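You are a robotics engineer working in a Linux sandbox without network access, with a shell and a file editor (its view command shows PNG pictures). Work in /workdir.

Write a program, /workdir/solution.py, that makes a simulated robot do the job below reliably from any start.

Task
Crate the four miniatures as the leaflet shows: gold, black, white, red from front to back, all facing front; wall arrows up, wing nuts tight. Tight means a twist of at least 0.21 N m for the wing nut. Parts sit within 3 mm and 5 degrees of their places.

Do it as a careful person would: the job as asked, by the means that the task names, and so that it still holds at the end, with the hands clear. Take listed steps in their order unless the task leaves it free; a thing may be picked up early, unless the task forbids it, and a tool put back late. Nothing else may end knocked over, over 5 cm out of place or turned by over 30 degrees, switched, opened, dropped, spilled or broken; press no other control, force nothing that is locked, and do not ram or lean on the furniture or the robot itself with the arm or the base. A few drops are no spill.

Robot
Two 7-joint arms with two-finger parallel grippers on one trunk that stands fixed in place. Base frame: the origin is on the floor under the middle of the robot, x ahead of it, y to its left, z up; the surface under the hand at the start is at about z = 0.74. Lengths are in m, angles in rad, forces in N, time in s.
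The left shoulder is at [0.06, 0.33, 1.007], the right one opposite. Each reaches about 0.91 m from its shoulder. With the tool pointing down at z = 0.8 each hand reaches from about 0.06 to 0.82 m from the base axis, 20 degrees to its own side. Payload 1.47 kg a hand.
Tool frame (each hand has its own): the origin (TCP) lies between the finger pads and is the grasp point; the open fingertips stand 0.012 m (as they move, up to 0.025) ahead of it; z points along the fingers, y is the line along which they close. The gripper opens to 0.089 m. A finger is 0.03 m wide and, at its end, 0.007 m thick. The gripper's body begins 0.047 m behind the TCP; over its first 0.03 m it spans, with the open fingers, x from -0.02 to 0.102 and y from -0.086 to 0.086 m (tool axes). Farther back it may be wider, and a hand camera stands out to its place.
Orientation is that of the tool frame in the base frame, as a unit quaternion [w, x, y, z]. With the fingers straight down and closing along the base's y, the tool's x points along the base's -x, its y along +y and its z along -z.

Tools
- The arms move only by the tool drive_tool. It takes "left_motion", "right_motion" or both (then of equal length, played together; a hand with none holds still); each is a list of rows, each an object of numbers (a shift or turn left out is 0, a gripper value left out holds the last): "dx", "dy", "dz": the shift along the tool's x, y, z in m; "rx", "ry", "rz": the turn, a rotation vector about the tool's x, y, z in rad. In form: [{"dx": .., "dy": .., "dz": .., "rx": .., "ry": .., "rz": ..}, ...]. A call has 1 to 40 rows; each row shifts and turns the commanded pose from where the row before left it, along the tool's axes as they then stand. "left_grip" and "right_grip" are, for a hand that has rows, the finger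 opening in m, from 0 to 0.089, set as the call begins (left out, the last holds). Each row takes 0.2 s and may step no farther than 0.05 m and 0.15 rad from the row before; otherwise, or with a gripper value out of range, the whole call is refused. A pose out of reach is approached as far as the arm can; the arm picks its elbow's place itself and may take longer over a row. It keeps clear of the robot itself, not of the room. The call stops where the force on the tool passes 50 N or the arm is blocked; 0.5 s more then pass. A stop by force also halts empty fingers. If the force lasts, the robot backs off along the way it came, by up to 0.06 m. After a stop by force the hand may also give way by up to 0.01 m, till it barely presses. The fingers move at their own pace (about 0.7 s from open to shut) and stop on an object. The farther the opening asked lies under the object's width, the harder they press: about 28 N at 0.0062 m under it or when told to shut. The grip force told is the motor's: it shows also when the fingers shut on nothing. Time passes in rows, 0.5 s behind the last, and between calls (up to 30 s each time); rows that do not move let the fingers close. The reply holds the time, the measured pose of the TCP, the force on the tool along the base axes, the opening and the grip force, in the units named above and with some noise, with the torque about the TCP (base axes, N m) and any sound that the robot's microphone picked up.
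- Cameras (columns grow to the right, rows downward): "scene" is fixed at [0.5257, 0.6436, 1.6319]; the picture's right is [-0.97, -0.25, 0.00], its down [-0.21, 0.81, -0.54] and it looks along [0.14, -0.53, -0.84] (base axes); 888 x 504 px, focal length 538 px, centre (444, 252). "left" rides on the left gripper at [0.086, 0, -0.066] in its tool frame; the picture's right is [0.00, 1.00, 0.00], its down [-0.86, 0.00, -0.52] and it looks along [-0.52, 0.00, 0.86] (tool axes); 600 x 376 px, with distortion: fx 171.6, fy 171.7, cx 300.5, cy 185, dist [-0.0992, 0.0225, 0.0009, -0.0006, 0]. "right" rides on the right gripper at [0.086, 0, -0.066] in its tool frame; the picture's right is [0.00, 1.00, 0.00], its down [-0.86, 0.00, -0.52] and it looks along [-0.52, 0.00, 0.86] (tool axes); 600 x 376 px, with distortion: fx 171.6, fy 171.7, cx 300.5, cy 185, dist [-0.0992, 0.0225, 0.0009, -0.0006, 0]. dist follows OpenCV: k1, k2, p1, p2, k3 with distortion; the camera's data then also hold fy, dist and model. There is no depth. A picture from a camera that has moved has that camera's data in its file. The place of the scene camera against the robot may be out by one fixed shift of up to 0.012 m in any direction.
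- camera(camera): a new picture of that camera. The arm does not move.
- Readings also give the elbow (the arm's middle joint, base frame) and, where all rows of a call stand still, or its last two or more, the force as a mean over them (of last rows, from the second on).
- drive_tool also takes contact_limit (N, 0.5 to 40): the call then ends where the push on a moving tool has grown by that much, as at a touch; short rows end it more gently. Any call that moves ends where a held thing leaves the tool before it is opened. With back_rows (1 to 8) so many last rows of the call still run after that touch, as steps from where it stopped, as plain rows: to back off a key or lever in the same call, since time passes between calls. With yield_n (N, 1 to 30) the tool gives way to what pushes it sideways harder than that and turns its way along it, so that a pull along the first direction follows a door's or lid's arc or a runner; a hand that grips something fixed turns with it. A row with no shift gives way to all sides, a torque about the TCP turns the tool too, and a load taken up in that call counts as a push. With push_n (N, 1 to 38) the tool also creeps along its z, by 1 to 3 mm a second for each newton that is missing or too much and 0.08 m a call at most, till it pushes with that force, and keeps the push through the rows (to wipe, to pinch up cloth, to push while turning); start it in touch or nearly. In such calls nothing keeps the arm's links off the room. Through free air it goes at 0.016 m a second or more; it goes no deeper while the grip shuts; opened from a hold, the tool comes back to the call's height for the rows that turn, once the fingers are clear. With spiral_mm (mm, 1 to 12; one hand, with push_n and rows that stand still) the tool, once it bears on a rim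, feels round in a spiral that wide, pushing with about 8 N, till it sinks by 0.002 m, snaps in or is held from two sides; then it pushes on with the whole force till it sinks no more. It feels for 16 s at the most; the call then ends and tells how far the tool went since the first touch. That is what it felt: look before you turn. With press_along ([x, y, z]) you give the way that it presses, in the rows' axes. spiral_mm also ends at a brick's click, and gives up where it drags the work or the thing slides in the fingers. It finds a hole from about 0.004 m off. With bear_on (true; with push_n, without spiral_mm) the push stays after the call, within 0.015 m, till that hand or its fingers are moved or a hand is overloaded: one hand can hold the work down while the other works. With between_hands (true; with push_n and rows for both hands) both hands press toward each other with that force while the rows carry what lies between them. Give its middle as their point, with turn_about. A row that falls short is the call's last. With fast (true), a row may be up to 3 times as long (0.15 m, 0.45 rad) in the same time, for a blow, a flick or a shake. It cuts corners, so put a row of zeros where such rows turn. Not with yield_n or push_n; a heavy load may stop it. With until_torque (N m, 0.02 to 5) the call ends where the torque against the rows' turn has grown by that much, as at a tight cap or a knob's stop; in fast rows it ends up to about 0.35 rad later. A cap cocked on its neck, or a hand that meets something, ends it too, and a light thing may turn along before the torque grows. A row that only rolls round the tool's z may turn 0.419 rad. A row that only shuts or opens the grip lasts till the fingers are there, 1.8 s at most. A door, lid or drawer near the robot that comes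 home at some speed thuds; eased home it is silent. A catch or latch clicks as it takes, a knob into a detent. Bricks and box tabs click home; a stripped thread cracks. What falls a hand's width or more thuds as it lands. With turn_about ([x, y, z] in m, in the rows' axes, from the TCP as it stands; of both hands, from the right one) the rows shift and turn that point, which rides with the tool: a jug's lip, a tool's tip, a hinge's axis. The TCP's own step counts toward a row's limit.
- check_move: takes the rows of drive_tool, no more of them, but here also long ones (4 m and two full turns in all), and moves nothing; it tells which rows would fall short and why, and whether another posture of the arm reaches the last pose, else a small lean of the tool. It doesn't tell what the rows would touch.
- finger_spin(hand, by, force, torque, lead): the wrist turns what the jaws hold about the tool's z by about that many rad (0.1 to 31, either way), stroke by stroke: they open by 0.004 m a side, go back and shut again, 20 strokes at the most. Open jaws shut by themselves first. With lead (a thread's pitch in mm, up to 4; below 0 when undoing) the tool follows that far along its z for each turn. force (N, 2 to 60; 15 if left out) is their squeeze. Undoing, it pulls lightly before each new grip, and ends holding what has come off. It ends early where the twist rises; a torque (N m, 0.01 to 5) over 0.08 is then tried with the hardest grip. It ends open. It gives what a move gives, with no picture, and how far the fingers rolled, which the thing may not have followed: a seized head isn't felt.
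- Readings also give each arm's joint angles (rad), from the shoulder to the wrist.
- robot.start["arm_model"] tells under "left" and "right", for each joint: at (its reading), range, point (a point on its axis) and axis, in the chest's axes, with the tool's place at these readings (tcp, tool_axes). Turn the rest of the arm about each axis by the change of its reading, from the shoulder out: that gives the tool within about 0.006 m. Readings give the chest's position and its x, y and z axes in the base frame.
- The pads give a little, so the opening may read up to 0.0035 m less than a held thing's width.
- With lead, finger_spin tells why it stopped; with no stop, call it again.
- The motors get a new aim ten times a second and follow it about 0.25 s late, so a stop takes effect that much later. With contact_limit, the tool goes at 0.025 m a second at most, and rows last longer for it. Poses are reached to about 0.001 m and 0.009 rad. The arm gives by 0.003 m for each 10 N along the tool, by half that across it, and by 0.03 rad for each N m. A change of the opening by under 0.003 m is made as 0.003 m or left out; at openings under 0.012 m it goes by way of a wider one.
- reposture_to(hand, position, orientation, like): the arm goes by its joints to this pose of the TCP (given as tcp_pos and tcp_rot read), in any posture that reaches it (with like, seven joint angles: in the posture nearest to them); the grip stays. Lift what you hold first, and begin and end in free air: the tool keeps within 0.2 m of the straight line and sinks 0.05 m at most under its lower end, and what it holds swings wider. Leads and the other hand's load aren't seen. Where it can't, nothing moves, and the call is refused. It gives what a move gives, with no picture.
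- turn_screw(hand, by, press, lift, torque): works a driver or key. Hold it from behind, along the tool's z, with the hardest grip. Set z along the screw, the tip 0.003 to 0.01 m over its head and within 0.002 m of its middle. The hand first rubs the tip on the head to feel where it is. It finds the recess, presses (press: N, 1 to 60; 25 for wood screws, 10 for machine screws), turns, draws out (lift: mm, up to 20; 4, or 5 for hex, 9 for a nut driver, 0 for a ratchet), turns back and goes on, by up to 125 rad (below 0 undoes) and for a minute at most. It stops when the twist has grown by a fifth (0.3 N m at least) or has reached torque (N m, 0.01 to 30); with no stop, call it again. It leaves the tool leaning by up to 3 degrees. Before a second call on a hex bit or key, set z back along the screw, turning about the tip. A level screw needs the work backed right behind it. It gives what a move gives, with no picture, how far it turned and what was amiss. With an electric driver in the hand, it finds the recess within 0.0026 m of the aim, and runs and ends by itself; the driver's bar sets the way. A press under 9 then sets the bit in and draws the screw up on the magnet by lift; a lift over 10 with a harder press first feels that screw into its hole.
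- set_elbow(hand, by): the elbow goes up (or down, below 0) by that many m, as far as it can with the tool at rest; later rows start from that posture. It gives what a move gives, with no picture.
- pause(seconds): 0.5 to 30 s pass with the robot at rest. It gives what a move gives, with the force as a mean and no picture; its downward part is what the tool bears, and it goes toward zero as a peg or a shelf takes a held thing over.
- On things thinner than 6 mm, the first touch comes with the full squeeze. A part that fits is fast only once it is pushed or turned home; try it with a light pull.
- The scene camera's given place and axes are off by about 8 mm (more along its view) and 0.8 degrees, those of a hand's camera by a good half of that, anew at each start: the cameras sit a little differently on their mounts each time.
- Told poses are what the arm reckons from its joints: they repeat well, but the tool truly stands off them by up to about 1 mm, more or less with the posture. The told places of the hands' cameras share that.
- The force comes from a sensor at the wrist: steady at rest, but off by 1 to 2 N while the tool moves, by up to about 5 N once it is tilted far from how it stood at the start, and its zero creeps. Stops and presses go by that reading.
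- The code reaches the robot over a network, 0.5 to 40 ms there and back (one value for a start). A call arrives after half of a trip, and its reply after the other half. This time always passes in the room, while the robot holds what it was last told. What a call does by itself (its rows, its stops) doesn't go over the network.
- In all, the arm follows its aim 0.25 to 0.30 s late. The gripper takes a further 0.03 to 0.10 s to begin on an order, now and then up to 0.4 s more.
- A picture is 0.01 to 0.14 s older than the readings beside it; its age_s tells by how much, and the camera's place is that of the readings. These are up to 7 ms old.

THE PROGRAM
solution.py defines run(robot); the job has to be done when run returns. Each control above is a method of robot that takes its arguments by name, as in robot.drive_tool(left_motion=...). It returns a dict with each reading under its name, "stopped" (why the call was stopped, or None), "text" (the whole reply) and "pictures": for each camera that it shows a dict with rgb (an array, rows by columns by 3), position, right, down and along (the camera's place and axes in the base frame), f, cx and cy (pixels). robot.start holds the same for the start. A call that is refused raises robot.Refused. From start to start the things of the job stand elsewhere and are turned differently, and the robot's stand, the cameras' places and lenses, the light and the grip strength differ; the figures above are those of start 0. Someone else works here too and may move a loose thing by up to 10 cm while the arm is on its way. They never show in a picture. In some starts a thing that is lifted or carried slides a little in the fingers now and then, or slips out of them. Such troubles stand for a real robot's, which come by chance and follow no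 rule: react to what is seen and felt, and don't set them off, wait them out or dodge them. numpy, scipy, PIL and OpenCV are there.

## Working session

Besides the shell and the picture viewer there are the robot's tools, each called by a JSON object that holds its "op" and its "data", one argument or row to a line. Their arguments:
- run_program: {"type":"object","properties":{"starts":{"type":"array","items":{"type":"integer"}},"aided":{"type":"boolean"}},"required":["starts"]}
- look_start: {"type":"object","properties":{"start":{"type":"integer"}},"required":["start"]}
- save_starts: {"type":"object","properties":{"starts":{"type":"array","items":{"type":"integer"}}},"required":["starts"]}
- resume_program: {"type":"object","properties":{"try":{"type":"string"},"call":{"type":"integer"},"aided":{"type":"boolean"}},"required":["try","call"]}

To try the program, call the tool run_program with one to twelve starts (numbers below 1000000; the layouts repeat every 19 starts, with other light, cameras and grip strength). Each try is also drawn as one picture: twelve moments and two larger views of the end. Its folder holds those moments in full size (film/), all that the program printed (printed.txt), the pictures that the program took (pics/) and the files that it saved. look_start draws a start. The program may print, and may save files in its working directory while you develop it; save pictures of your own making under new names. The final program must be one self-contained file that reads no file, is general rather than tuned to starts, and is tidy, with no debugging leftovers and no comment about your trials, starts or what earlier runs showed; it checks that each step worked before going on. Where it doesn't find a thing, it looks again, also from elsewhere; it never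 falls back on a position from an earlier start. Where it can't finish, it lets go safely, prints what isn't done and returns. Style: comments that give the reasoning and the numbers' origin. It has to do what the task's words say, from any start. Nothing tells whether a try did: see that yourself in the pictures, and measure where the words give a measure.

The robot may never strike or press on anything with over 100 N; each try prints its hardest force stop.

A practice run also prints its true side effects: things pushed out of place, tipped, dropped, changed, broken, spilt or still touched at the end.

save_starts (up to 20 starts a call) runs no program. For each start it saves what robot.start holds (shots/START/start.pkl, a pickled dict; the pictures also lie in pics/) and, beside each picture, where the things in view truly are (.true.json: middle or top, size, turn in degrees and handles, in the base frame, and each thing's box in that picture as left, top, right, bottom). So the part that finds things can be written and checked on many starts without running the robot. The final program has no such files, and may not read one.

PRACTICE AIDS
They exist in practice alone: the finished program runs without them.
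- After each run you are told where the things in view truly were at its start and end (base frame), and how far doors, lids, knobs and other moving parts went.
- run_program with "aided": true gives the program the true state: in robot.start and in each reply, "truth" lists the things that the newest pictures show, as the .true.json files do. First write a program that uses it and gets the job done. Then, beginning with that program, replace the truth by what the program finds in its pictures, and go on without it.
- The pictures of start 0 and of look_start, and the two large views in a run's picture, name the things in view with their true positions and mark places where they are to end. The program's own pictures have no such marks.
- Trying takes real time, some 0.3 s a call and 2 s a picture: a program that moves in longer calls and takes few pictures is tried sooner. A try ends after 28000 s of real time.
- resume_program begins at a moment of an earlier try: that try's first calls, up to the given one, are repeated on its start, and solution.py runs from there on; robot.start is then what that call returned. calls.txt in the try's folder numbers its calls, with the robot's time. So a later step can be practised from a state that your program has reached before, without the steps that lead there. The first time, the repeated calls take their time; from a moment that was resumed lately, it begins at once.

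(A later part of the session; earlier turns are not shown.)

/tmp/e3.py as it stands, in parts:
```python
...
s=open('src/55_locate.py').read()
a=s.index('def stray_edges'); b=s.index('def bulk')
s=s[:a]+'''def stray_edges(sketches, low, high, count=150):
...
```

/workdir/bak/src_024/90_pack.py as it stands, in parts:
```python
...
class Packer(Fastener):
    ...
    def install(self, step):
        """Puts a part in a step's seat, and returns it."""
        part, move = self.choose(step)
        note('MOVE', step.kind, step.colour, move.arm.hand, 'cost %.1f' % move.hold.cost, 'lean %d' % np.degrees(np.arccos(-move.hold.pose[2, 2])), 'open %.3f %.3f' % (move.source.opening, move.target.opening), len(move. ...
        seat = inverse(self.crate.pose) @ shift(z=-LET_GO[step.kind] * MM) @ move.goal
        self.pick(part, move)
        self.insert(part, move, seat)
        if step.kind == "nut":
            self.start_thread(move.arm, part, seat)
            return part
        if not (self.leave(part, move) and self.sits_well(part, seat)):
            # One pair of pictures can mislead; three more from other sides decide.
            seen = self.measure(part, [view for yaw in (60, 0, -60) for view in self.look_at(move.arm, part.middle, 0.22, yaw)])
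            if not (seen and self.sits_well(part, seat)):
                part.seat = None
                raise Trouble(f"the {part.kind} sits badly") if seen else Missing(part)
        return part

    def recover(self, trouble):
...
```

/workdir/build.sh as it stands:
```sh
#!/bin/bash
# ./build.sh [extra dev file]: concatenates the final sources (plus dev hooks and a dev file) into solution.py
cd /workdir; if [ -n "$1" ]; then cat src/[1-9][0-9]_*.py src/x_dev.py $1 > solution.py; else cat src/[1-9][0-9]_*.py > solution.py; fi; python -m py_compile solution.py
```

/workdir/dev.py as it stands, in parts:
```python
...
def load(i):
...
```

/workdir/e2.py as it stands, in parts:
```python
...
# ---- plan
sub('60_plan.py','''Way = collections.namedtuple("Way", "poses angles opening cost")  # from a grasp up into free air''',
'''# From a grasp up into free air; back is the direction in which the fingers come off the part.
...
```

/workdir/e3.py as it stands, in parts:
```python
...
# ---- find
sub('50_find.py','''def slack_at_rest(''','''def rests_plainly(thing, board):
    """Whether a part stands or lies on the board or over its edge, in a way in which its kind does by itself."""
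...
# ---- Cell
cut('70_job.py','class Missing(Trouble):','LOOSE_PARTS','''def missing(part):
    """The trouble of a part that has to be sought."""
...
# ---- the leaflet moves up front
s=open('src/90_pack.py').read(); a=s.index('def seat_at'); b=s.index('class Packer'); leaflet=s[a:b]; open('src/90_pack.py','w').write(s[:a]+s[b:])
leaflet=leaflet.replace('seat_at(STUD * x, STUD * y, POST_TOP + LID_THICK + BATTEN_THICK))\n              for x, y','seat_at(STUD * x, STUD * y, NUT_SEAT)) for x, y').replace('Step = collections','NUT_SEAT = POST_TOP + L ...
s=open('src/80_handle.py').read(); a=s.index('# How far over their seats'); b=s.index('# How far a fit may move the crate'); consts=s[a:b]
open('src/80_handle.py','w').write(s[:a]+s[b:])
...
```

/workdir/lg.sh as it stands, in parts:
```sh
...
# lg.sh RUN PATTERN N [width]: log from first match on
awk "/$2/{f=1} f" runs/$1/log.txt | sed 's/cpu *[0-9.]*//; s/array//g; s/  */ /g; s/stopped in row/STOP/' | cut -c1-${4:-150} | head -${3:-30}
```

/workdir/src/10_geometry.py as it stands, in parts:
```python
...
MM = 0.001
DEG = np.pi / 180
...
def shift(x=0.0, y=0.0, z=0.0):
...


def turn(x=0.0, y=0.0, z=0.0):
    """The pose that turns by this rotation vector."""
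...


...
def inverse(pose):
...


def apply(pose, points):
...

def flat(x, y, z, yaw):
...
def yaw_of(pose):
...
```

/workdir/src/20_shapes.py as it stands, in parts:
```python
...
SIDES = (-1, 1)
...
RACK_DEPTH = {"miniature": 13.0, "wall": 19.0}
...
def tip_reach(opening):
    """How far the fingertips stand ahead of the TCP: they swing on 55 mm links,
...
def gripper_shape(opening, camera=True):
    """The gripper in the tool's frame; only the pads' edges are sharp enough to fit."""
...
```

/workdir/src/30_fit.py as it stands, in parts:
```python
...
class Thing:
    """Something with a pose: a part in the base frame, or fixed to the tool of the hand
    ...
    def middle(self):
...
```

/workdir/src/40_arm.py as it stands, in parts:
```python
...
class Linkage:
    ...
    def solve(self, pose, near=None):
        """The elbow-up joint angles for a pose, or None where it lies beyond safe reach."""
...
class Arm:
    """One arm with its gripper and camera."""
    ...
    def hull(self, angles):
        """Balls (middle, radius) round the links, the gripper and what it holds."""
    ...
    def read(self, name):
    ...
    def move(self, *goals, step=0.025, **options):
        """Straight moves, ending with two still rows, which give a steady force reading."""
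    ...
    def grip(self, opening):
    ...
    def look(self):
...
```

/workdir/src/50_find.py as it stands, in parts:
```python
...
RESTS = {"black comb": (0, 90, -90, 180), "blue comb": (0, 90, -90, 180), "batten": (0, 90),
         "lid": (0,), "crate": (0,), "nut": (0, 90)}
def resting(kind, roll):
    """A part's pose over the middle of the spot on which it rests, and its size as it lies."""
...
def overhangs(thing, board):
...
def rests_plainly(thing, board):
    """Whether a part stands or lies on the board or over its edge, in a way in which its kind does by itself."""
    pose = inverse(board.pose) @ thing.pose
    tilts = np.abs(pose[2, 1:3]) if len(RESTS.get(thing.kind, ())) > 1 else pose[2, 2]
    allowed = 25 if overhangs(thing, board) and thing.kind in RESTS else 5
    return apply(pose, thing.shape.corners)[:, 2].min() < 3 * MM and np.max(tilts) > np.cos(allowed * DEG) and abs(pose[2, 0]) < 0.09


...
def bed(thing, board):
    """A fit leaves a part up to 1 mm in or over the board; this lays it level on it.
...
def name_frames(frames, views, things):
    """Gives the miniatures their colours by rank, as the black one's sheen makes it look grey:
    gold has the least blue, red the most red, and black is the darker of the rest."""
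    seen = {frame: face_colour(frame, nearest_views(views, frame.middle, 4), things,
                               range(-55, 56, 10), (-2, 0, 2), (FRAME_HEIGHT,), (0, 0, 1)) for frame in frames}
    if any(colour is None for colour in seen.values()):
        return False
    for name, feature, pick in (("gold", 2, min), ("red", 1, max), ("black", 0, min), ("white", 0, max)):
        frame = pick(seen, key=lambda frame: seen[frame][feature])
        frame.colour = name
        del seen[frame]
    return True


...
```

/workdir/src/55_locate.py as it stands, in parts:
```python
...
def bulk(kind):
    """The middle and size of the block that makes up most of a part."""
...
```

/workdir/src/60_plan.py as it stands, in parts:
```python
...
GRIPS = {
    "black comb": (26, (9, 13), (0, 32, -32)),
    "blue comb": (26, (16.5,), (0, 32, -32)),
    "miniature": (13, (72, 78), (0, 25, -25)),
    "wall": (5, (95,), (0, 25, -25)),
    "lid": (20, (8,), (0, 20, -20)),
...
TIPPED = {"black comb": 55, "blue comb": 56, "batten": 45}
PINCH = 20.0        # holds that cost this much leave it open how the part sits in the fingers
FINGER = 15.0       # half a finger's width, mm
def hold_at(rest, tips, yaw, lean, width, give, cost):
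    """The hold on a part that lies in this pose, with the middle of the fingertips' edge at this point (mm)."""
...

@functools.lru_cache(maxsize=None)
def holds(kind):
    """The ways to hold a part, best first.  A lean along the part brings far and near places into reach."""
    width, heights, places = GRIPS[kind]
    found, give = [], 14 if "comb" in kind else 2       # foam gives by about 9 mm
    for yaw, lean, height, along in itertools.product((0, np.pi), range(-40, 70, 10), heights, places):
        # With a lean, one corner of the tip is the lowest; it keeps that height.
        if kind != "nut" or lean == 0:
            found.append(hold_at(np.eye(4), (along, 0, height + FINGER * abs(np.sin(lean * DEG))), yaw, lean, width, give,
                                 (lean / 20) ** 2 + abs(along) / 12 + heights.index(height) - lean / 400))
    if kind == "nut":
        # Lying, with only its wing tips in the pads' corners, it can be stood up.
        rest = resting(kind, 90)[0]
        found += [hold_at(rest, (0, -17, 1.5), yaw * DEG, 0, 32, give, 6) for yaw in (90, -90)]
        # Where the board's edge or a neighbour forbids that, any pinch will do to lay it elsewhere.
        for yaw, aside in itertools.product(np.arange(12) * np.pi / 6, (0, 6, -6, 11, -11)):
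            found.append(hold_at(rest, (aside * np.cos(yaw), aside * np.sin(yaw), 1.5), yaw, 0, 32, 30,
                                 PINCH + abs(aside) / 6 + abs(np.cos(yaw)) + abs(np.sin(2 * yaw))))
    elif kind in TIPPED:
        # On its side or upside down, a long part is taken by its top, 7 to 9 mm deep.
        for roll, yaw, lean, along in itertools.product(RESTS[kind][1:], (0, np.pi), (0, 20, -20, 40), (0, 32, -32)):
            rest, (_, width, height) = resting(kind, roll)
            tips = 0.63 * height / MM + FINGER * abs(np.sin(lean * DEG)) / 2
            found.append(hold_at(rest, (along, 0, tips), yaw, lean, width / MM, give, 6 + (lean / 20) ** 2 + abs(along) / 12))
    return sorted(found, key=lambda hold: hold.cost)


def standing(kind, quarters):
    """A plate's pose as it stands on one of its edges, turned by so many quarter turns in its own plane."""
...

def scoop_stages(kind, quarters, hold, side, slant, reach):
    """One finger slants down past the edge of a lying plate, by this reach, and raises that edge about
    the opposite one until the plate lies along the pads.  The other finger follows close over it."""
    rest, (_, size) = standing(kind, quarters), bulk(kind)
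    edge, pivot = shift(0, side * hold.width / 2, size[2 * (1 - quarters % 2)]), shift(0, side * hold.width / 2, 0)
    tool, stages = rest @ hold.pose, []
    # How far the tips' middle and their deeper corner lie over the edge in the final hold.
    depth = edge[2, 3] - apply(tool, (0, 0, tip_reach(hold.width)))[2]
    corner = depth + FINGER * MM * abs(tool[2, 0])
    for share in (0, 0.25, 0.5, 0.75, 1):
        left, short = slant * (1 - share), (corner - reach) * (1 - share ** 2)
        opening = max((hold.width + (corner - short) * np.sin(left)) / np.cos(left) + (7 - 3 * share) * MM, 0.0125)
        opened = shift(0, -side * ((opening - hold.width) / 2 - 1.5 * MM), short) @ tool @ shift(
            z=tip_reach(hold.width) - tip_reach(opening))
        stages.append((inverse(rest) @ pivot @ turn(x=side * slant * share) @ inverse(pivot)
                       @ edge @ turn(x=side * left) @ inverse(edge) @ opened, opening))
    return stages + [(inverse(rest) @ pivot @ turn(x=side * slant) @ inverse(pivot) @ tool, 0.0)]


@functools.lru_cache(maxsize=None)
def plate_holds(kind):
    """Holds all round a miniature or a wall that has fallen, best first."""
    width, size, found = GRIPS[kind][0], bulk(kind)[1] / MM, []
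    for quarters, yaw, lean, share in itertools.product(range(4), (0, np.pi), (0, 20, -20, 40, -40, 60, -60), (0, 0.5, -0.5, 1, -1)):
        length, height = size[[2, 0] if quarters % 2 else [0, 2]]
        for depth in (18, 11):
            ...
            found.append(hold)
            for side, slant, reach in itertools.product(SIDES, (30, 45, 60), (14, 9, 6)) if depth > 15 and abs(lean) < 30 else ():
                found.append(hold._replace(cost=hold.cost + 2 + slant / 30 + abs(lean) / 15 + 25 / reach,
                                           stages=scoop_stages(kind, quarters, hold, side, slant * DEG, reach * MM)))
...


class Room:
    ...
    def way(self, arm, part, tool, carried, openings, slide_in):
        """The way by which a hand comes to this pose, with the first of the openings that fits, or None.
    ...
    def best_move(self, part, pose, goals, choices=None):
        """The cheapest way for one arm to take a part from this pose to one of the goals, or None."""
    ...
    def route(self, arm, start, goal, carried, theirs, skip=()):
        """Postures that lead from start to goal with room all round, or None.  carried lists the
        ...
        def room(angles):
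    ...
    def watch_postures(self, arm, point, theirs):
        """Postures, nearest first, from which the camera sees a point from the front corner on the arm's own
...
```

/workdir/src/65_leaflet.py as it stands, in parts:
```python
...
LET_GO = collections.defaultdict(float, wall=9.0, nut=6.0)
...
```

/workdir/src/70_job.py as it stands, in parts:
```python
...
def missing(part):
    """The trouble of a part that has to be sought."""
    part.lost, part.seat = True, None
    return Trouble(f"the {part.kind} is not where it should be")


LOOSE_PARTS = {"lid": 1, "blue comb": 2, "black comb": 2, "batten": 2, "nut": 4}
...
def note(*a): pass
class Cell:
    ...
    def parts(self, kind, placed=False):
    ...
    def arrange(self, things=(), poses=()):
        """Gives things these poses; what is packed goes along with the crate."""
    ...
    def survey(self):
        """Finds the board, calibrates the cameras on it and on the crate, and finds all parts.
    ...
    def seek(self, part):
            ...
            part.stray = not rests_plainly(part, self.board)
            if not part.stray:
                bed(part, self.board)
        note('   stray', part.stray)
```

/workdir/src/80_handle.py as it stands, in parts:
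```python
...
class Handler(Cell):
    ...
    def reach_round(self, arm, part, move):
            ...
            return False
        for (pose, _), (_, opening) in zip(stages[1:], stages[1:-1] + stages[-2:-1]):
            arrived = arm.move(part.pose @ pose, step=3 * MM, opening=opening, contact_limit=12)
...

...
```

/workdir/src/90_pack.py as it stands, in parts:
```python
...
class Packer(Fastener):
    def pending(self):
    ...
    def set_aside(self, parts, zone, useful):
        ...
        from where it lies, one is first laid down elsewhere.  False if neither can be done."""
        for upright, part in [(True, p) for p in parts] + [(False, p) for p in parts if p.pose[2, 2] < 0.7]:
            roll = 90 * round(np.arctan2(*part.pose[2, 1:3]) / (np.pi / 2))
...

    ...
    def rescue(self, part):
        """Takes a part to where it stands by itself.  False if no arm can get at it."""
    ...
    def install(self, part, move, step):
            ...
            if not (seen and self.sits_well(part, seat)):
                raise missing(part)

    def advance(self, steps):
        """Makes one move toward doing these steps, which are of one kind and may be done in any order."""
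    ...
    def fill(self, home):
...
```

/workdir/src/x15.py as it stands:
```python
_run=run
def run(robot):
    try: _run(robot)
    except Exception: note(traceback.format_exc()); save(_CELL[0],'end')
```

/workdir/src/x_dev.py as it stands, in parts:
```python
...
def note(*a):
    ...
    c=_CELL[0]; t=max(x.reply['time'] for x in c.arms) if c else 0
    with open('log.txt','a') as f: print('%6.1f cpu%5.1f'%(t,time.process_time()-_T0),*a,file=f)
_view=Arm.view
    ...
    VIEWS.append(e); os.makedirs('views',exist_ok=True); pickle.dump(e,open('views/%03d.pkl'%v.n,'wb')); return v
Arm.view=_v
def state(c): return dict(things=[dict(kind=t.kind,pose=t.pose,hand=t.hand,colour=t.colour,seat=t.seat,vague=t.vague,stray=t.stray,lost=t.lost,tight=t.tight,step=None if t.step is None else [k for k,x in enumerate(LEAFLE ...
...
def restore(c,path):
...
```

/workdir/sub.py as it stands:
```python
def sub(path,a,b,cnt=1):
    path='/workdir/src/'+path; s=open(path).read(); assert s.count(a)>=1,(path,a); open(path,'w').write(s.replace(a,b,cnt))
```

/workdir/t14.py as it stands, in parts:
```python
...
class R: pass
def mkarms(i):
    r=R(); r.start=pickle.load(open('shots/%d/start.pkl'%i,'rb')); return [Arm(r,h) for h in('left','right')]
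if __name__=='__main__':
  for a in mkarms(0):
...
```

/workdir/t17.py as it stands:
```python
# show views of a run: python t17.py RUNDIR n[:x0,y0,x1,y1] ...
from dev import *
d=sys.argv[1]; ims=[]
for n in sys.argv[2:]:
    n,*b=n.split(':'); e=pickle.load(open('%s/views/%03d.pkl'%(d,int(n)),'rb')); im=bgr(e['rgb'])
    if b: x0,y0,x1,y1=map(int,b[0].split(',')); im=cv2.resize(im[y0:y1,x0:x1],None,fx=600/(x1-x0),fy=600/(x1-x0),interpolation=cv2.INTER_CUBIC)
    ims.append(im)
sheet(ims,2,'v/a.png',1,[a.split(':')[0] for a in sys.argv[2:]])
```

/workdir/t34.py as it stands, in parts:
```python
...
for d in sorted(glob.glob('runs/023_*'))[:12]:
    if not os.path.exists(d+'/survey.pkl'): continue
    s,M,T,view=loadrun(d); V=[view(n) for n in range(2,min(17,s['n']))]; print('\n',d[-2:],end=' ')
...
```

```bash
cd /workdir && cat > e4.py <<'E'
from sub import sub
sub('70_job.py','''    """The trouble of a part that has to be sought."""
    part.lost, part.seat = True, None
''','''    """The trouble of a part that isn't where it was thought to be.  Unless it is packed, it has to be sought."""
    part.lost = part.seat is None
''')
sub('90_pack.py','''                raise missing(part)

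    def advance''','''                part.seat = None
                raise missing(part)

    def advance''')
sub('70_job.py','''            if not part.stray:
                bed(part, self.board)
''','''            if not part.stray and part.kind in LOOSE_PARTS:
                bed(part, self.board)
''')
sub('50_find.py','''    allowed = 25 if overhangs(thing, board) and thing.kind in RESTS else 5
''','''    allowed = 25 if overhangs(thing, board) and thing.kind in RESTS else 6      # a rack's play allows 4.5 degrees
''')
sub('60_plan.py','''        for yaw, aside in itertools.product(np.arange(12) * np.pi / 6, (0, 6, -6, 11, -11)):
            found.append(hold_at(rest, (aside * np.cos(yaw), aside * np.sin(yaw), 1.5), yaw, 0, 32, 30,
                                 PINCH + abs(aside) / 6 + abs(np.cos(yaw)) + abs(np.sin(2 * yaw))))
''','''        # Leaning, the hand comes within 25 mm of the crate's side.
        for pose, yaw, (aside, lean) in itertools.product((rest, np.eye(4)), np.arange(12) * np.pi / 6,
                                                          ((0, 0), (6, 0), (-6, 0), (11, 0), (-11, 0), (-8, -25), (-4, -18))):
            tips = (aside * np.cos(yaw), aside * np.sin(yaw), 1.5 - FINGER * np.sin(lean * DEG))
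            found.append(hold_at(pose, tips, yaw, lean, 32, 30, PINCH + abs(aside) / 6 - lean / 10 + abs(np.cos(yaw)) + abs(np.sin(2 * yaw))))
''')
sub('90_pack.py','''[(False, p) for p in parts if p.pose[2, 2] < 0.7]:''','''[(False, p) for p in parts if p.pose[2, 2] < 0.7 or p.kind == "nut"]:''')
E
python e4.py && ./build.sh src/x15.py && cat > t15.py <<'E'
# offline planning test: t15.py RUNDIR... (uses survey.pkl)
from t14 import *
exec(open('src/x_dev.py').read().replace("with open('log.txt','a') as f: print(","print(").replace(",file=f)",")").replace("Arm.view=_v",""))
import dev; dev.note=lambda *a: print(*a) if a[0][0]!=' ' and a[0] not in('SAVE','HOME','PULL') and (V or a[0]!='MOVE') and not (a[0]=='ASIDE' and a[1]=='nut' and a[2] and not V) else None
V=os.environ.get('V')
def cell(i,path):
    r=R(); r.start=pickle.load(open('shots/%d/start.pkl'%(i%19),'rb')); c=Packer(r); restore(c,path); return c
class Dry(Packer):
    def pick(s,p,m): s.p=p; p.move=m; p.stray=False; p.seat=None
    def set_down(s,arm,goal,way):
        p=s.p; p.pose=goal if abs(goal[2,2]-.94)>.02 or p.kind!='nut' else flat(*goal[:2,3],s.board.pose[2,3],yaw_of(goal))
        if p.kind in TIPPED and abs(goal[2,:3]).max()<.99:
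            r=90*round(np.arctan2(*p.pose[2,1:3])/(np.pi/2)-.01*np.sign(p.pose[2,1])); p.pose=flat(*p.middle[:2],s.board.pose[2,3],yaw_of(p.pose))@resting(p.kind,r)[0]
        p.stray=p.kind in RACK_DEPTH and goal[2,2]<.9
    def look_closer(s,p): p.vague=False; bed(p,s.board)
    def leave(s,p,m): p.seat=inverse(s.crate.pose)@shift(z=-LET_GO[p.kind]*MM)@m.goal; s.arrange(); return True
    def look_at(s,*a): return []
    def follow_crate(s,*a): pass
    def start_thread(s,a,p,seat): p.seat=seat; s.arrange()
    def screw_down(s,p): p.tight=True
    def persist(s,f,*a): return f(*a)
    def insert(s,a,way,place,entry,enough):
        p=s.p; m=p.move; a.held=p; p.hand=a.hand; p.pose=inverse(m.hold.pose)
        low=a.linkage.solve(way.poses[0],way.angles); th=np.vstack([a.hull(way.angles),a.hull(low)]); pt=place()[:3,3]+(0,0,entry)
        for q in itertools.islice(s.room.watch_postures(a.other,pt,th),4):
            r=s.room.route(a.other,a.other.park,q,[(gripper_shape(.04),np.eye(4))],a.hull(way.angles))
            if r: break
        else: print('   NO WATCH',p.kind)
        a.held=p.hand=None; return True
    def drag(s,p,g):
        m=s.room.best_move(p,p.pose,[g@p.seat]); m or print('   NO DRAG'); s.arrange([s.crate],[g])
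if __name__=='__main__':
  for d in sys.argv[1:]:
    n=int(d.split('start')[1]); c=cell(n,d+'/survey.pkl'); c.__class__=Dry; print('layout',n%19,d); t0=time.time()
    for t,k in zip(c.parts('miniature'),('black','red','gold','white')): t.colour=k
    if d[-2:]=='45': c.parts('nut')[3].pose=flat(.5849,-.4033,.74,-1.7)@resting('nut',90)[0]
    for t in c.things:
        if t.kind in GRIPS or t.kind=='crate': bed(t,c.board)
    try: c.fill(c.crate.pose)
    except Exception as e: print('  FAIL',19-len(c.pending()),repr(e) if isinstance(e,Trouble) else traceback.format_exc()[-300:])
    print('cpu %.0f'%(time.time()-t0))
E
ls runs/*/survey.pkl | sed 's/.survey.pkl//' | awk -F'start' '{l=$2%19; a[l]=$0} END{for(k in a) print k,a[k]}' | sort -n > layouts.txt; cat layouts.txt | tr '\n' ' '
```

```text
0 runs/015_start0 1 runs/022_start39 2 runs/022_start40 3 runs/023_start60 4 runs/022_start42 5 runs/023_start62 6 runs/022_start44 7 runs/023_start64 8 runs/023_start65 9 runs/023_start66 10 runs/023_start67 11 runs/022_start49 12 runs/015_start12 13 runs/022_start51 14 runs/022_start52 15 runs/023_start72 16 runs/023_start54 17 runs/023_start55 18 runs/023_start56 
```

```bash
cd /workdir && (OMP_NUM_THREADS=1 OPENBLAS_NUM_THREADS=1 nohup python t15.py $(cut -d' ' -f2 layouts.txt) > dry.txt 2>&1 &) ; cat > src/x17.py <<'E'
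# resume a drop experiment and rescue the fallen parts
def run(robot):
    c=Packer(robot); note('CELL',c); n=int(os.getcwd().split('start')[1].split('_')[0]); d='/workdir/runs/024_start%d/'%n
    restore(c,d+'drop_b.pkl')
    for tag in 'ab':
        s=pickle.load(open(d+'drop_%s.pkl'%tag,'rb')); t=Thing(s['kind'],s['dropped']); t.colour=s['colour']; t.lost=True; c.things.append(t)
    try:
        for k in range(6):
            c.persist(lambda:0); note('SAVE','k%d'%k)
            if not any(t.stray for t in c.things): break
            c.persist(c.advance,[s for s in c.pending() if s.kind=='miniature'])
    except Exception: note(traceback.format_exc())
    note('SAVE','end')
E
./build.sh src/x17.py; tail -1 runs/024_start{54,62,64,72}/calls.txt | cut -c1-100
```

```text
tail: option used in invalid context -- 1
```

{"op": "resume_program", "data": {
  "try": "024_start62",
  "call": 183,
  "aided": true
}}

```text
start 62: the program ran to its end; ended at 1199 s after 325 calls; force stops 0; side effects: none; picture: runs/025_start62/film.png
truly, at the start (base frame, m): gold framed miniature middle [0.467, 0.27, 0.794], turned -90.0 degrees; crate wall middle [0.547, 0.435, 0.805], turned -90.0 degrees; black framed miniature middle [0.307, 0.27, 0.794], turned -90.0 degrees; crate wall middle [0.467, 0.435, 0.805], turned -90.0 degrees; white framed miniature middle [0.547, 0.27, 0.794], turned -90.0 degrees; crate wall middle [0.387, 0.435, 0.805], turned -90.0 degrees; red framed miniature middle [0.387, 0.27, 0.794], turned -90.0 degrees; crate wall middle [0.307, 0.435, 0.805], turned -90.0 degrees; black foam comb middle [0.356, 0.002, 0.762], turned 11.0 degrees; blue foam comb middle [0.507, -0.05, 0.761], turned -90.0 degrees; lid batten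 middle [0.344, 0.193, 0.755], turned -2.0 degrees; black foam comb middle [0.245, -0.308, 0.759], turned 165.0 degrees; blue foam comb middle [0.583, -0.114, 0.761], turned -113.0 degrees; lid batten middle [0.297, 0.085, 0.755], turned 0.0 degrees; crate lid middle [0.48, -0.302, 0.763], turned 125.0 degrees; wing nut middle [0.327, -0.17, 0.758], turned 0.0 degrees
truly, at the end (base frame, m): gold framed miniature middle [0.437, 0.085, 0.826], turned -89.0 degrees; crate wall middle [0.547, 0.435, 0.805], turned -90.0 degrees; black framed miniature middle [0.469, 0.085, 0.826], turned -89.0 degrees; crate wall middle [0.467, 0.433, 0.805], turned -90.0 degrees; white framed miniature middle [0.307, 0.271, 0.794], turned -90.0 degrees; crate wall middle [0.387, 0.435, 0.805], turned -90.0 degrees; red framed miniature middle [0.553, 0.252, 0.769], turned 68.0 degrees; crate wall middle [0.307, 0.435, 0.805], turned -90.0 degrees; black foam comb middle [0.485, 0.045, 0.784], turned -90.0 degrees; blue foam comb middle [0.507, -0.05, 0.761], turned -90.0 degrees; lid batten middle [0.344, 0.193, 0.755], turned -2.0 degrees; black foam comb middle [0.484, 0.125, 0.784], turned -90.0 degrees; blue foam comb middle [0.583, -0.114, 0.761], turned -113.0 degrees; lid batten middle [0.297, 0.085, 0.755], turned 0.0 degrees; crate lid middle [0.48, -0.302, 0.763], turned 125.0 degrees; wing nut middle [0.327, -0.17, 0.758], turned 0.0 degrees
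```

```bash
cd /workdir && grep -v " try " runs/025_start62/log.txt | sed 's/cpu */c/; s/array//g; s/  */ /g; s/stopped in row/STOP/' | cut -c1-190 | head -70; cat dry.txt | cut -c1-170
```

```text
 397.4 c1.1 crate 0.71 3898 0 [-0.32 -0.69 -0.18 -0.07 1.78 -1.75] views [0, 1, 2, 3, 4]
 397.4 c13.9 located 0.79 (([467.63, 431.5 , 803.92]), ([-0., 0., -1.]))
 397.4 c13.9 SOUGHT wall [467.22 434.86 805.21] (([467.59, 431.59, 859.92]), ([-0., 0., -1.])) [0, 1, 2, 3, 4]
 397.4 c14.4 orient wall None [-0.37 -0.37 0.36 0.36] 
 397.4 c14.4 stray False
 421.8 c15.3 crate 0.70 7790 0 [-0.52 0.33 -0.78 0.82 4.44 0.53] views [5, 6, 7, 8, 9]
 421.8 c27.1 located 0.72 (([547.04, 271.58, 767.42]), ([0.01, 1. , 0. ]))
 421.8 c27.1 SOUGHT miniature [473.62 183.8 794.85] (([502.41, 277.29, 767.21]), ([0.01, 1. , 0. ])) [5, 6, 7, 8, 9]
 421.8 c28.0 orient miniature red [ 0.04 -0.06 0.04 -0.05] turned
 421.8 c28.0 stray True
 421.8 c28.0 SAVE k0
 421.8 c28.0 PLACED miniature off 196.7 mm 175.5 deg [547.04 271.58 767.42]
 421.8 c32.1 RACK miniature red (1, 3) left cost 7.8 stages 6 tool z [-0.06 -0.48 -0.87] to [307.16 314.11 814.79]
 453.6 c32.2 down [-0.75 -0.23 -0.16 -3.68 -2.25 0.55] [ 0.2 0. -0.8] None q3 0.00
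 455.6 c32.2 scoop False [-0.3 0.1 -0.6] 0.0347
 457.9 c32.2 TROUBLE the miniature is not where it should be None [0.0333, 0.0888]
 474.9 c33.2 crate 0.68 5411 0 [-0.16 0.49 0.3 0.04 2.76 2.67] views [11, 12, 13, 14, 15]
 474.9 c46.7 located 0.73 (([543.74, 262.94, 768.93]), ([0. , 1. , 0.02]))
 474.9 c46.7 SOUGHT miniature [547.04 271.58 756.35] (([588.17, 255.85, 767.97]), ([0. , 1. , 0.02])) [11, 12, 13, 14, 15]
 474.9 c47.7 orient miniature red [-0.06 0.04 -0.06 0.05] 
 474.9 c47.7 stray True
 474.9 c47.7 PLACED miniature off 187.6 mm 173.6 deg [543.74 262.94 768.93]
 474.9 c50.9 RACK miniature red (1, 3) left cost 7.8 stages 6 tool z [-0.1 -0.49 -0.87] to [307.16 314.11 814.79]
 508.2 c51.0 down [-0.11 -0.37 0.82 -0.77 -0.62 -1.41] [ 0. 0. -0.5] None q3 0.04
 510.0 c51.0 scoop False [-0.1 0.2 -0.8] 0.034
 512.2 c51.0 TROUBLE the miniature is not where it should be None [0.034, 0.0888]
 528.6 c52.0 crate 0.75 5399 0 [-0.01 0.03 0.15 2.17 2.94 -2.06] views [17, 18, 19, 20, 21]
 528.6 c65.0 located 0.75 (([541.04, 254.28, 768.93]), ([-0. , 1. , 0.01]))
 528.6 c65.0 SOUGHT miniature [543.74 262.94 756.19] (([584.99, 244.61, 768.33]), ([-0. , 1. , 0.01])) [17, 18, 19, 20, 21]
 528.6 c65.8 orient miniature red [-0.06 0.04 -0.06 0.05] 
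 528.6 c65.8 stray True
 528.6 c65.8 PLACED miniature off 179.4 mm 171.3 deg [541.04 254.28 768.93]
 528.6 c73.7 NO RACK miniature red
 528.6 c74.0 MOVE miniature gold left cost 0.0 lean 0 open 0.027 0.022 11 9 from [467.35 269.31 793.79]
 563.5 c74.0 confirm 0.80 136 [ 0.66 0.27 0.46 0.59 0.83 -6.12] views 22
 568.8 c74.0 down [-0.93 -0.05 -0.05 0.83 2.24 2.47] [ 0.2 0.4 -0.7] None q3 -0.01
 569.7 c74.0 shut 13.2 [-0.1 0.5 -0.5] 27.8
 571.6 c74.0 lifted [ 0.2 0.2 -1.6] 0.0132
 581.2 c74.1 watch True [-0.13 -0.16 0.05]
 581.2 c74.5 crate 0.74 2689 0 [ 0.33 -0.21 0.26 0.8 -1.21 0.75] views [23, 24]
 581.2 c74.7 miniature 0.72 127 [ 0.82 0.19 -0.1 1.39 -4.58 1.91]
 588.3 c75.1 crate 0.74 2248 0 [-0.18 -0.02 -0.1 2.52 -1.94 -0.37] views [25, 26]
 588.3 c75.5 miniature 0.74 346 [ 0.7 -0.2 1.01 -1.34 -3.89 5.92]
 596.8 c75.5 stop [ 0.48 0.34 -0.07] [-0.1 -0.3 1.1]
 596.8 c75.5 lowered [ 0.48 0.34 -0.07] [-0.1 -0.3 1.1] q3 0.06
 596.8 c75.5 feel (0, 0)
 597.7 c75.5 open [ 0.1 0.2 -0.5]
 603.3 c75.8 crate 0.73 2838 0 [ 0.42 0.46 0.53 0.65 -1.51 0.84] views [27, 28]
 603.3 c76.1 miniature 0.78 318 [ -47.79 -0.56 32.33 -5.43 -2.4 -1574.21]
 603.3 c76.1 PLACED miniature off 0.6 mm 0.4 deg [437.69 83.98 826.7 ]
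 620.6 c77.1 crate 0.75 5245 0 [-0.57 0.18 0.12 1.33 3.06 -1.34] views [29, 30, 31, 32, 33]
 620.6 c89.2 located 0.74 (([540.96, 254.14, 768.62]), ([-0. , 1. , 0.01]))
 620.6 c89.2 SOUGHT miniature [541.04 254.28 755.9 ] (([584.91, 244.47, 768.27]), ([-0. , 1. , 0.01])) [29, 30, 31, 32, 33]
 620.6 c89.9 orient miniature red [-0.06 0.04 -0.06 0.05] 
 620.6 c89.9 stray True
 620.6 c89.9 SAVE k1
 620.6 c89.9 PLACED miniature off 179.4 mm 171.4 deg [540.96 254.14 768.62]
 620.6 c95.8 RACK miniature red (1, 3) left cost 9.9 stages 6 tool z [ 0.38 -0.43 -0.82] to [307.03 224.11 814.79]
 654.5 c95.8 down [-0.26 -0.63 -5.28 2.73 -1.35 -1.28] [-0.2 0.6 0.5] STOP 3 (left hand): the force on the tool changed by as much as was asked; the commanded pose now lies on the row's line
 656.8 c95.9 TROUBLE the miniature is not where it should be None [0.0432, 0.0888]
 673.7 c96.8 crate 0.74 5029 0 [-0.21 -0.08 -0.34 0.11 2.19 0.69] views [35, 36, 37, 38, 39]
 673.7 c108.8 located 0.71 (([541. , 254.28, 768.2 ]), ([-0. , 1. , -0.01]))
 673.7 c108.8 SOUGHT miniature [540.96 254.14 755.73] (([497.04, 263.92, 768.58]), ([-0. , 1. , -0.01])) [35, 36, 37, 38, 39]
 673.7 c109.8 orient miniature red [-0.06 0.04 -0.06 0.05] 
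 673.7 c109.8 stray True
 673.7 c109.8 PLACED miniature off 179.6 mm 171.3 deg [541. 254.28 768.2 ]
 673.7 c118.7 RACK miniature red (2,) left cost 9.1 stages 6 tool z [ 0.72 0.19 -0.67] to [307.04 269.11 838.79]
 714.6 c118.8 down [ 0.45 -0.09 1.02 -0.84 0.06 -3.8 ] [ 0. 0.2 -0.5] None q3 0.13
 716.7 c118.8 scoop True [ 0.3 0.2 -0.9] 0.0284
 718.8 c118.8 scoop True [ 0.2 0.3 -0.5] 0.0244
layout 0 runs/015_start0
ASIDE batten True 0 right cost 0.0 from [498.98  35.03 753.42] to [ 537.2  -225.14  747.56]
ASIDE batten True 90 right cost 6.0 from [405.35  24.87 755.36] to [432.97  24.87 754.8 ]
cpu 35
layout 1 runs/022_start39
NO ASIDE batten [array([449.31,  85.54, 752.47])]
ASIDE batten True 0 left cost 0.0 from [449.31  85.54 752.47] to [447.41 -44.53 746.38]
cpu 31
layout 2 runs/022_start40
ASIDE nut False 90 right cost 6.0 from [ 388.25 -435.82  754.77] to [ 446.5  -234.63  754.55]
cpu 38
layout 3 runs/023_start60
   NO WATCH black comb
   NO WATCH black comb
cpu 33
layout 4 runs/022_start42
ASIDE batten True 0 right cost 0.0 from [448.97  85.35 754.54] to [ 447.16 -174.77  748.56]
ASIDE nut False 90 right cost 20.0 from [ 426.36 -382.38  746.35] to [ 456.16 -134.77  755.36]
ASIDE nut False 90 right cost 21.7 from [ 491.11 -365.33  746.42] to [ 456.16 -134.77  755.36]
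cpu 39
layout 5 runs/023_start62
ASIDE batten True 0 left cost 4.7 from [343.84 192.54 754.79] to [386.97 -95.92 748.79]
ASIDE black comb True 0 right cost 2.2 from [356.12   1.3  761.79] to [ 426.96 -145.93  748.79]
cpu 39
layout 6 runs/022_start44
ASIDE nut False 90 right cost 20.0 from [ 283.45 -135.38  745.96] to [ 446.   -134.37  754.98]
cpu 33
layout 7 runs/023_start64
ASIDE batten True 0 left cost 0.0 from [446.92  34.62 754.6 ] to [437.    24.38 748.6 ]
ASIDE batten True 0 right cost 0.0 from [498.91  34.66 754.6 ] to [ 517.01 -205.61  748.6 ]
cpu 28
layout 8 runs/023_start65
NO ASIDE batten [array([275.36, 224.37, 754.25])]
   NO WATCH black comb
NO ASIDE batten [array([275.36, 224.37, 754.25])]
ASIDE nut False 90 right cost 6.0 from [ 364.8  -330.95  755.05] to [ 456.47 -185.02  755.05]
cpu 54
layout 9 runs/023_start66
ASIDE batten True 0 right cost 0.0 from [540.39 101.82 755.04] to [ 627.92 -234.15  749.04]
NO ASIDE batten [array([475.4 ,  75.56, 755.04])]
ASIDE batten True 0 right cost 0.0 from [475.4   75.56 755.04] to [ 487.75 -104.33  749.04]
ASIDE nut False 90 right cost 22.0 from [ 600.84 -364.02  746.84] to [ 496.79 -134.32  755.84]
cpu 31
layout 10 runs/023_start67
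cpu 32
layout 11 runs/022_start49
ASIDE blue comb True 0 right cost 0.9 from [637.48 -50.03 758.21] to [ 486.51 -153.89  746.32]
NO ASIDE batten [array([448.04,  85.94, 752.48])]
ASIDE batten True 0 right cost 0.0 from [448.04  85.94 752.48] to [466.49 -63.9  746.39]
cpu 33
layout 12 runs/015_start12
ASIDE nut False 90 right cost 21.8 from [ 531.17 -460.26  745.56] to [ 456.11 -234.31  754.45]
cpu 34
layout 13 runs/022_start51
ASIDE nut False 90 right cost 23.6 from [ 389.86 -357.76  745.56] to [ 445.4  -135.53  754.62]
cpu 35
layout 14 runs/022_start52
ASIDE batten True 0 left cost 0.0 from [448.19  34.91 752.49] to [446.36  25.12 746.49]
cpu 30
layout 15 runs/023_start72
ASIDE batten True 0 right cost 0.0 from [469.98  96.98 754.49] to [ 386.13 -175.17  748.49]
NO ASIDE black comb [array([ 329.7 , -143.37,  752.25])]
  FAIL 1 Trouble('no black comb can be brought to its place')
cpu 11
layout 16 runs/023_start54
NO ASIDE blue comb [array([681.63, -44.58, 760.59])]
ASIDE batten True 0 left cost 0.0 from [446.56  84.65 755.13] to [436.65  74.44 749.13]
NO ASIDE batten [array([498.47,  84.75, 755.13])]
ASIDE blue comb True 0 right cost 0.2 from [681.63 -44.58 760.59] to [496.64 -55.56 749.13]
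NO ASIDE batten [array([498.47,  84.75, 755.13])]
ASIDE batten True 0 right cost 0.0 from [498.47  84.75 755.13] to [516.63 -75.56 749.13]
ASIDE nut False 90 right cost 22.7 from [ 481.63 -363.59  746.93] to [ 445.63 -135.56  755.93]
cpu 44
layout 17 runs/023_start55
cpu 26
layout 18 runs/023_start56
ASIDE batten True 0 right cost 0.0 from [498.43  85.08 754.55] to [ 436.99 -235.44  748.55]
cpu 24
```

```bash
cd /workdir && grep -v " try " runs/025_start62/log.txt | sed 's/cpu */c/; s/array//g; s/  */ /g; s/stopped in row/STOP/' | tail -n +71 | grep -E "scoop|RACK|shut|lifted|SOUGHT|TROUB|down|Error" | cut -c1-170; grep -n -E "^ *(20[0-9]|21[0-2])\b" runs/025_start62/calls.txt | cut -c1-260; ls runs/025_start62/film | head -20
```

```text
 720.9 c118.8 scoop True [ 0.1 0.1 -0.4] 0.0205
 723.0 c118.8 scoop True [ 0. 0.4 -0.5] 0.0172
 724.2 c118.8 scoop True [ 0.2 0.1 -0.6] 0.0172
 725.1 c118.8 shut 0.0 [ 0.3 0.1 -0.3] 20.9
 728.3 c118.8 TROUBLE the miniature is not where it should be None [0.034, 0.0888]
 744.3 c131.9 SOUGHT miniature [541. 254.28 755.74] (([506.04, 268.97, 768.91]), ([ 0. , 1. , -0.01])) [41, 42, 43, 44, 45]
 744.3 c137.7 RACK miniature red (1, 3) left cost 9.1 stages 6 tool z [ 0.55 0.17 -0.82] to [307.13 224.11 814.79]
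 780.7 c137.7 down [0.29 0.3 1.7 1.45 1.29 0.51] [ 0.2 0.4 -0.3] STOP 9 (left hand): the force on the tool changed by as much as was asked; the commanded pose now lies on
 782.0 c137.7 scoop False [ 0.1 0.6 -1. ] 0.034
 784.1 c137.7 TROUBLE the miniature is not where it should be None [0.034, 0.0888]
 800.2 c151.5 SOUGHT miniature [548.48 254. 755.56] (([511.32, 268.36, 768.8 ]), ([-0. , 1. , -0.01])) [47, 48, 49, 50, 51]
 800.2 c160.9 NO RACK miniature red
 800.2 c161.2 RACK miniature white (0,) left cost 0.0 stages 0 tool z [-0.01 0. -1. ] to [307.04 269.11 748.79]
 838.4 c161.6 down [-0. -1.19 0.37 1.8 -4.8 -3.86] [ 0.5 0.8 -0.6] None q3 0.02
 839.5 c161.6 shut 13.2 [-0.2 0.8 -0.4] 27.9
 841.5 c161.6 lifted [ 0.1 0.6 -1.5] 0.0132
 889.5 c175.8 SOUGHT miniature [307.56 269. 793.87] (([307.83, 269.02, 748.11]), ([0., 0., 1.])) [57, 58, 59, 60, 61]
 889.5 c185.3 NO RACK miniature red
 929.3 c185.8 down [ 0.61 -1.26 0.69 0.39 2.97 -2.1 ] [ 0.3 1.2 -0.7] None q3 -0.02
 930.4 c185.8 shut 13.2 [-0.2 1.2 -0.8] 27.6
 932.3 c185.8 lifted [ 0.2 1.1 -1.6] 0.0129
 970.4 c197.0 NO RACK miniature red
 970.4 c197.5 RACK miniature white (0,) left cost 0.0 stages 0 tool z [-0.01 -0. -1. ] to [307.04 269.11 748.79]
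 997.4 c197.9 down [ 0.21 1.02 0.26 -3.69 2.7 -3.06] [ 0.2 1. -0.8] None q3 0.07
 998.4 c197.9 shut 13.2 [ 0.5 1. -0.7] 27.8
1000.3 c197.9 lifted [ 0.4 1.1 -1.8] 0.0129
1052.6 c212.8 SOUGHT miniature [306.78 268.79 793.94] (([307.52, 269.62, 748. ]), ([0. , 0.01, 1. ])) [74, 75, 76, 77, 78]
1052.6 c222.5 NO RACK miniature red
1093.3 c223.0 down [ 0.09 -1.18 -0.05 -0.69 1.21 -4.48] [ 0.5 1.3 -0.8] None q3 -0.02
1094.4 c223.0 shut 13.2 [ 0.1 1.2 -0.9] 28.7
1096.4 c223.0 lifted [ 0.3 1.4 -1.7] 0.0129
1134.6 c234.5 NO RACK miniature red
1134.6 c234.9 RACK miniature white (0,) left cost 0.0 stages 0 tool z [-0.01 0. -1. ] to [307.04 269.11 748.79]
1161.9 c235.3 down [ 0.06 0.97 0.59 2. 1.39 -3.16] [ 0.3 1.3 -0.7] None q3 0.02
1162.8 c235.3 shut 12.9 [ 0.5 1.1 -0.5] 28.1
1164.8 c235.3 lifted [ 0.4 1.1 -2. ] 0.0129
200:200 416.0 s reposture_to
201:201 416.0 s camera
202:202 417.6 s reposture_to
203:203 417.6 s camera
204:204 420.3 s reposture_to
205:205 420.3 s camera
206:206 421.8 s reposture_to
207:207 421.8 s camera
208:208 440.4 s drive_tool
209:209 442.8 s reposture_to
210:210 447.5 s drive_tool
211:211 447.5 s camera
212:212 451.5 s drive_tool
00_0s.png
01_45s.png
02_88s.png
03_138s.png
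04_202s.png
05_286s.png
06_397s.png
07_552s.png
08_778s.png
09_917s.png
10_1077s.png
11_1199s.png
```

```bash
cd /workdir && cat >> sub.py <<'E'
def cut(path,a,b,new):
    p='/workdir/src/'+path; s=open(p).read(); i=s.index(a); j=s.index(b,i) if b else len(s); open(p,'w').write(s[:i]+new+s[j:])
E
cat > e5.py <<'E'
from sub import *
cut('60_plan.py','def scoop_stages','@functools.lru_cache(maxsize=None)\ndef plate_holds','''def scoop_stages(kind, quarters, hold, side, slant, reach):
    """One finger slants down past the edge of a lying plate, by this reach, and raises that edge about the opposite
    one until the plate lies along its pad.  Only then does it slide deeper, and the other finger close in by steps."""
    rest, (_, size) = standing(kind, quarters), bulk(kind)
    edge, pivot = shift(0, side * hold.width / 2, size[2 * (1 - quarters % 2)]), shift(0, side * hold.width / 2, 0)
    tool, stages = rest @ hold.pose, []
    # In the final hold the tips' deeper corner lies this much farther over the edge.
    deeper = edge[2, 3] - apply(tool, (0, 0, tip_reach(hold.width)))[2] + FINGER * MM * abs(tool[2, 0]) - reach
    wide = (hold.width + reach * np.sin(slant)) / np.cos(slant) + 10 * MM
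    # For each stage: the share of the slant that the plate is raised by, the finger's distance from it, and the opening.
    steps = [(0, 1.5 * MM, wide)] + [(share, -MM, wide) for share in (0, 0.25, 0.5, 0.75, 1)]
    steps += [(1.0, 0, opening) for opening in np.arange(wide, hold.width + 8 * MM, -0.01)] + [(1.0, 0, hold.width)]
    for share, apart, opening in steps:
        opened = shift(0, side * (apart - (opening - hold.width) / 2), deeper * (apart != 0)) @ tool @ shift(
            z=tip_reach(hold.width) - tip_reach(opening))
        stages.append((inverse(rest) @ pivot @ turn(x=side * slant * share) @ inverse(pivot)
                       @ edge @ turn(x=side * slant * (1 - share)) @ inverse(edge) @ opened, opening))
    return stages


''')
sub('60_plan.py','itertools.product(SIDES, (30, 45, 60), (14, 9, 6))','itertools.product(SIDES, (30, 45, 60), (17, 13, 9, 6.5))')
sub('60_plan.py','hold.cost + 2 + slant / 30 + abs(lean) / 15 + 25 / reach','hold.cost + slant / 30 + abs(lean) / 10 + 50 / reach')
cut('80_handle.py','        for (pose, _), (_, opening) in zip','        return True\n\n    def grasp','''        for pose, opening in stages[1:]:
            arrived = arm.move(part.pose @ pose, step=3 * MM, contact_limit=12)
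            note('   scoop', arrived, arm.read('contact_force'), arm.opening)
            if not arrived:
                return False
            if move.hold.width < opening < arm.opening - 5 * MM:
                arm.grip(opening)
''')
E
python e5.py; cat > src/x18.py <<'E'
def run(robot):
    c=Packer(robot); note('CELL',c); restore(c,'/workdir/runs/025_start62/k0.pkl')
    mv=Arm.move
    def m(s,*a,**k):
        r=mv(s,*a,**k)
        if k.get('contact_limit')==12: note('      v',s.look().n,s.reply['stopped'])
        return r
    Arm.move=m
    try:
        for k in range(3):
            c.persist(lambda:0); note('SAVE','k%d'%k); s=[t for t in c.things if t.stray]
            if not s: break
            try: c.rescue(s[0])
            except Trouble as e: note('TROUBLE',e)
    except Exception: note(traceback.format_exc())
    note('SAVE','end')
E
./build.sh src/x18.py; cat > sh.sh <<'E'
#!/bin/bash
# sh.sh RUN REGEX [n] [width]
grep -v " try " runs/$1/log.txt | grep -E "$2" | sed 's/cpu *[0-9.]*//; s/array//g; s/np.float64//g; s/  */ /g; s/stopped in row/STOP/; s/: the force on.*//; s/\[ /[/g' | cut -c1-${4:-150} | head -${3:-40}
E
chmod +x sh.sh
```

```text
(no output)
```

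{"op": "resume_program", "data": {
  "try": "024_start62",
  "call": 183
}}

```text
start 62: the program ran to its end; ended at 584 s after 114 calls; force stops 0; side effects: none; picture: runs/026_start62/film.png
truly, at the start (base frame, m): gold framed miniature middle [0.467, 0.27, 0.794], turned -90.0 degrees; crate wall middle [0.547, 0.435, 0.805], turned -90.0 degrees; black framed miniature middle [0.307, 0.27, 0.794], turned -90.0 degrees; crate wall middle [0.467, 0.435, 0.805], turned -90.0 degrees; white framed miniature middle [0.547, 0.27, 0.794], turned -90.0 degrees; crate wall middle [0.387, 0.435, 0.805], turned -90.0 degrees; red framed miniature middle [0.387, 0.27, 0.794], turned -90.0 degrees; crate wall middle [0.307, 0.435, 0.805], turned -90.0 degrees; black foam comb middle [0.356, 0.002, 0.762], turned 11.0 degrees; blue foam comb middle [0.507, -0.05, 0.761], turned -90.0 degrees; lid batten middle [0.344, 0.193, 0.755], turned -2.0 degrees; black foam comb middle [0.245, -0.308, 0.759], turned 165.0 degrees; blue foam comb middle [0.583, -0.114, 0.761], turned -113.0 degrees; lid batten middle [0.297, 0.085, 0.755], turned 0.0 degrees; crate lid middle [0.48, -0.302, 0.763], turned 125.0 degrees; wing nut middle [0.327, -0.17, 0.758], turned 0.0 degrees
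truly, at the end (base frame, m): gold framed miniature middle [0.467, 0.27, 0.794], turned -90.0 degrees; crate wall middle [0.547, 0.435, 0.805], turned -90.0 degrees; black framed miniature middle [0.469, 0.085, 0.826], turned -90.0 degrees; crate wall middle [0.467, 0.433, 0.805], turned -90.0 degrees; white framed miniature middle [0.501, 0.085, 0.826], turned -90.0 degrees; crate wall middle [0.387, 0.435, 0.805], turned -90.0 degrees; red framed miniature middle [0.544, 0.251, 0.769], turned 77.0 degrees; crate wall middle [0.307, 0.435, 0.805], turned -90.0 degrees; black foam comb middle [0.485, 0.045, 0.784], turned -90.0 degrees; blue foam comb middle [0.507, -0.05, 0.761], turned -90.0 degrees; lid batten middle [0.344, 0.193, 0.755], turned -2.0 degrees; black foam comb middle [0.485, 0.125, 0.784], turned -90.0 degrees; blue foam comb middle [0.583, -0.114, 0.761], turned -113.0 degrees; lid batten middle [0.297, 0.085, 0.755], turned 0.0 degrees; crate lid middle [0.48, -0.302, 0.763], turned 125.0 degrees; wing nut middle [0.327, -0.17, 0.758], turned 0.0 degrees
```

```bash
cd /workdir && ./sh.sh 026_start62 "scoop|RACK|shut|lifted|SOUGHT|TROUB|down|Error| v |orient|stray|miniature 0|feel" 70
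```

```text
 381.5 RACK miniature red (1, 3) left cost 8.6 stages 11 tool z [-0.06 -0.48 -0.87] to [307.16 314.11 814.79]
 404.2 down [0.32 -0.05 0.39 0.91 1.89 1.66] [0. 0.1 -0.6] None q3 0.02
 405.3 v 1 None
 405.3 scoop True [0. 0.4 -0.6] 0.0512
 408.6 v 2 None
 408.6 scoop True [0. 0.3 -0.5] 0.0512
 411.9 v 3 None
 411.9 scoop True [-0.2 -0.2 -0.6] 0.0512
 415.3 v 4 None
 415.3 scoop True [-0.3 -0.1 -0.6] 0.0512
 418.6 v 5 None
 418.6 scoop True [0.1 -0.1 -0.6] 0.0512
 420.4 v 6 None
 420.4 scoop True [-0.1 0. -0.5] 0.0512
 421.7 v 7 None
 421.7 scoop True [-0.1 0.1 -0.4] 0.0512
 424.0 v 8 None
 424.0 scoop True [0. 0. -0.4] 0.0413
 426.3 v 9 None
 426.3 scoop True [0. -0.2 -0.4] 0.0314
 428.6 v 10 None
 428.6 scoop True [-0.3 -0.1 -0.8] 0.0211
 429.5 shut 0.0 [-0.1 -0.1 -0.5] 21.3
 433.0 TROUBLE the miniature is not where it should be
 445.5 SOUGHT miniature [547.04 271.58 756.35] (([501.92, 270.95, 769.14]), ([-0. , 1. , -0.02])) [11, 12, 13, 14, 15]
 445.5 orient miniature red [-0.06 0.04 -0.06 0.05] 
 445.5 stray True
 445.5 RACK miniature red (1, 3) left cost 10.7 stages 10 tool z [-0.1 -0.49 -0.86] to [307.16 314.11 814.79]
 481.6 down [-0.29 -0.55 0.53 2.16 0.48 3.46] [0.2 0.3 -0.8] None q3 0.00
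 482.7 v 17 None
 482.7 scoop True [0.3 0.2 -0.8] 0.0472
 486.0 v 18 None
 486.0 scoop True [0.2 -0.1 -0.8] 0.0472
 489.4 v 19 None
 489.4 scoop True [0.1 0.1 -0.9] 0.0472
 492.7 v 20 None
 492.7 scoop True [0.1 0. -0.8] 0.0472
 496.0 v 21 None
 496.0 scoop True [0.1 0.1 -0.8] 0.0472
 497.8 v 22 None
 497.8 scoop True [0.1 0. -0.9] 0.0472
 499.1 v 23 None
 499.1 scoop True [-0.1 -0.1 -0.8] 0.0472
 501.4 v 24 None
 501.4 scoop True [0. 0. -0.8] 0.0373
 503.9 v 25 None
 503.9 scoop True [-0.1 -0.1 -0.8] 0.0271
 504.8 shut 0.0 [0. 0.2 -0.7] 21.4
 508.3 TROUBLE the miniature is not where it should be
 522.0 SOUGHT miniature [546.31 263.64 756.32] (([589.09, 248.08, 768. ]), ([0. , 1. , 0.01])) [26, 27, 28, 29, 30]
 522.0 orient miniature red [-0.06 0.04 -0.06 0.05] 
 522.0 stray True
 522.0 RACK miniature red (1, 3) left cost 10.2 stages 10 tool z [-0.1 -0.49 -0.87] to [307.16 314.11 814.79]
 556.9 down [0.58 -0.68 0.64 0.23 0.25 0.51] [-0.1 0.1 -0.7] None q3 0.02
 558.0 v 32 None
 558.0 scoop True [0. 0.3 -1. ] 0.0472
 561.4 v 33 None
 561.4 scoop True [0.2 0.3 -1. ] 0.0472
 564.7 v 34 None
 564.7 scoop True [-0.1 0.4 -0.6] 0.0472
 568.0 v 35 None
 568.0 scoop True [-0.2 0.3 -0.5] 0.0472
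 571.4 v 36 None
 571.4 scoop True [0.1 0.2 -0.4] 0.0472
 573.1 v 37 None
 573.1 scoop True [0. -0.1 -0.6] 0.0472
 574.5 v 38 None
 574.5 scoop True [0. 0.2 -0.5] 0.0472
 576.7 v 39 None
 576.7 scoop True [0. 0.3 -0.8] 0.0373
```

```bash
cd /workdir && python t17.py runs/026_start62 1:180,60,420,260 2:180,60,420,260 3:180,60,420,260 4:180,60,420,260
```

```text
(no output)
```

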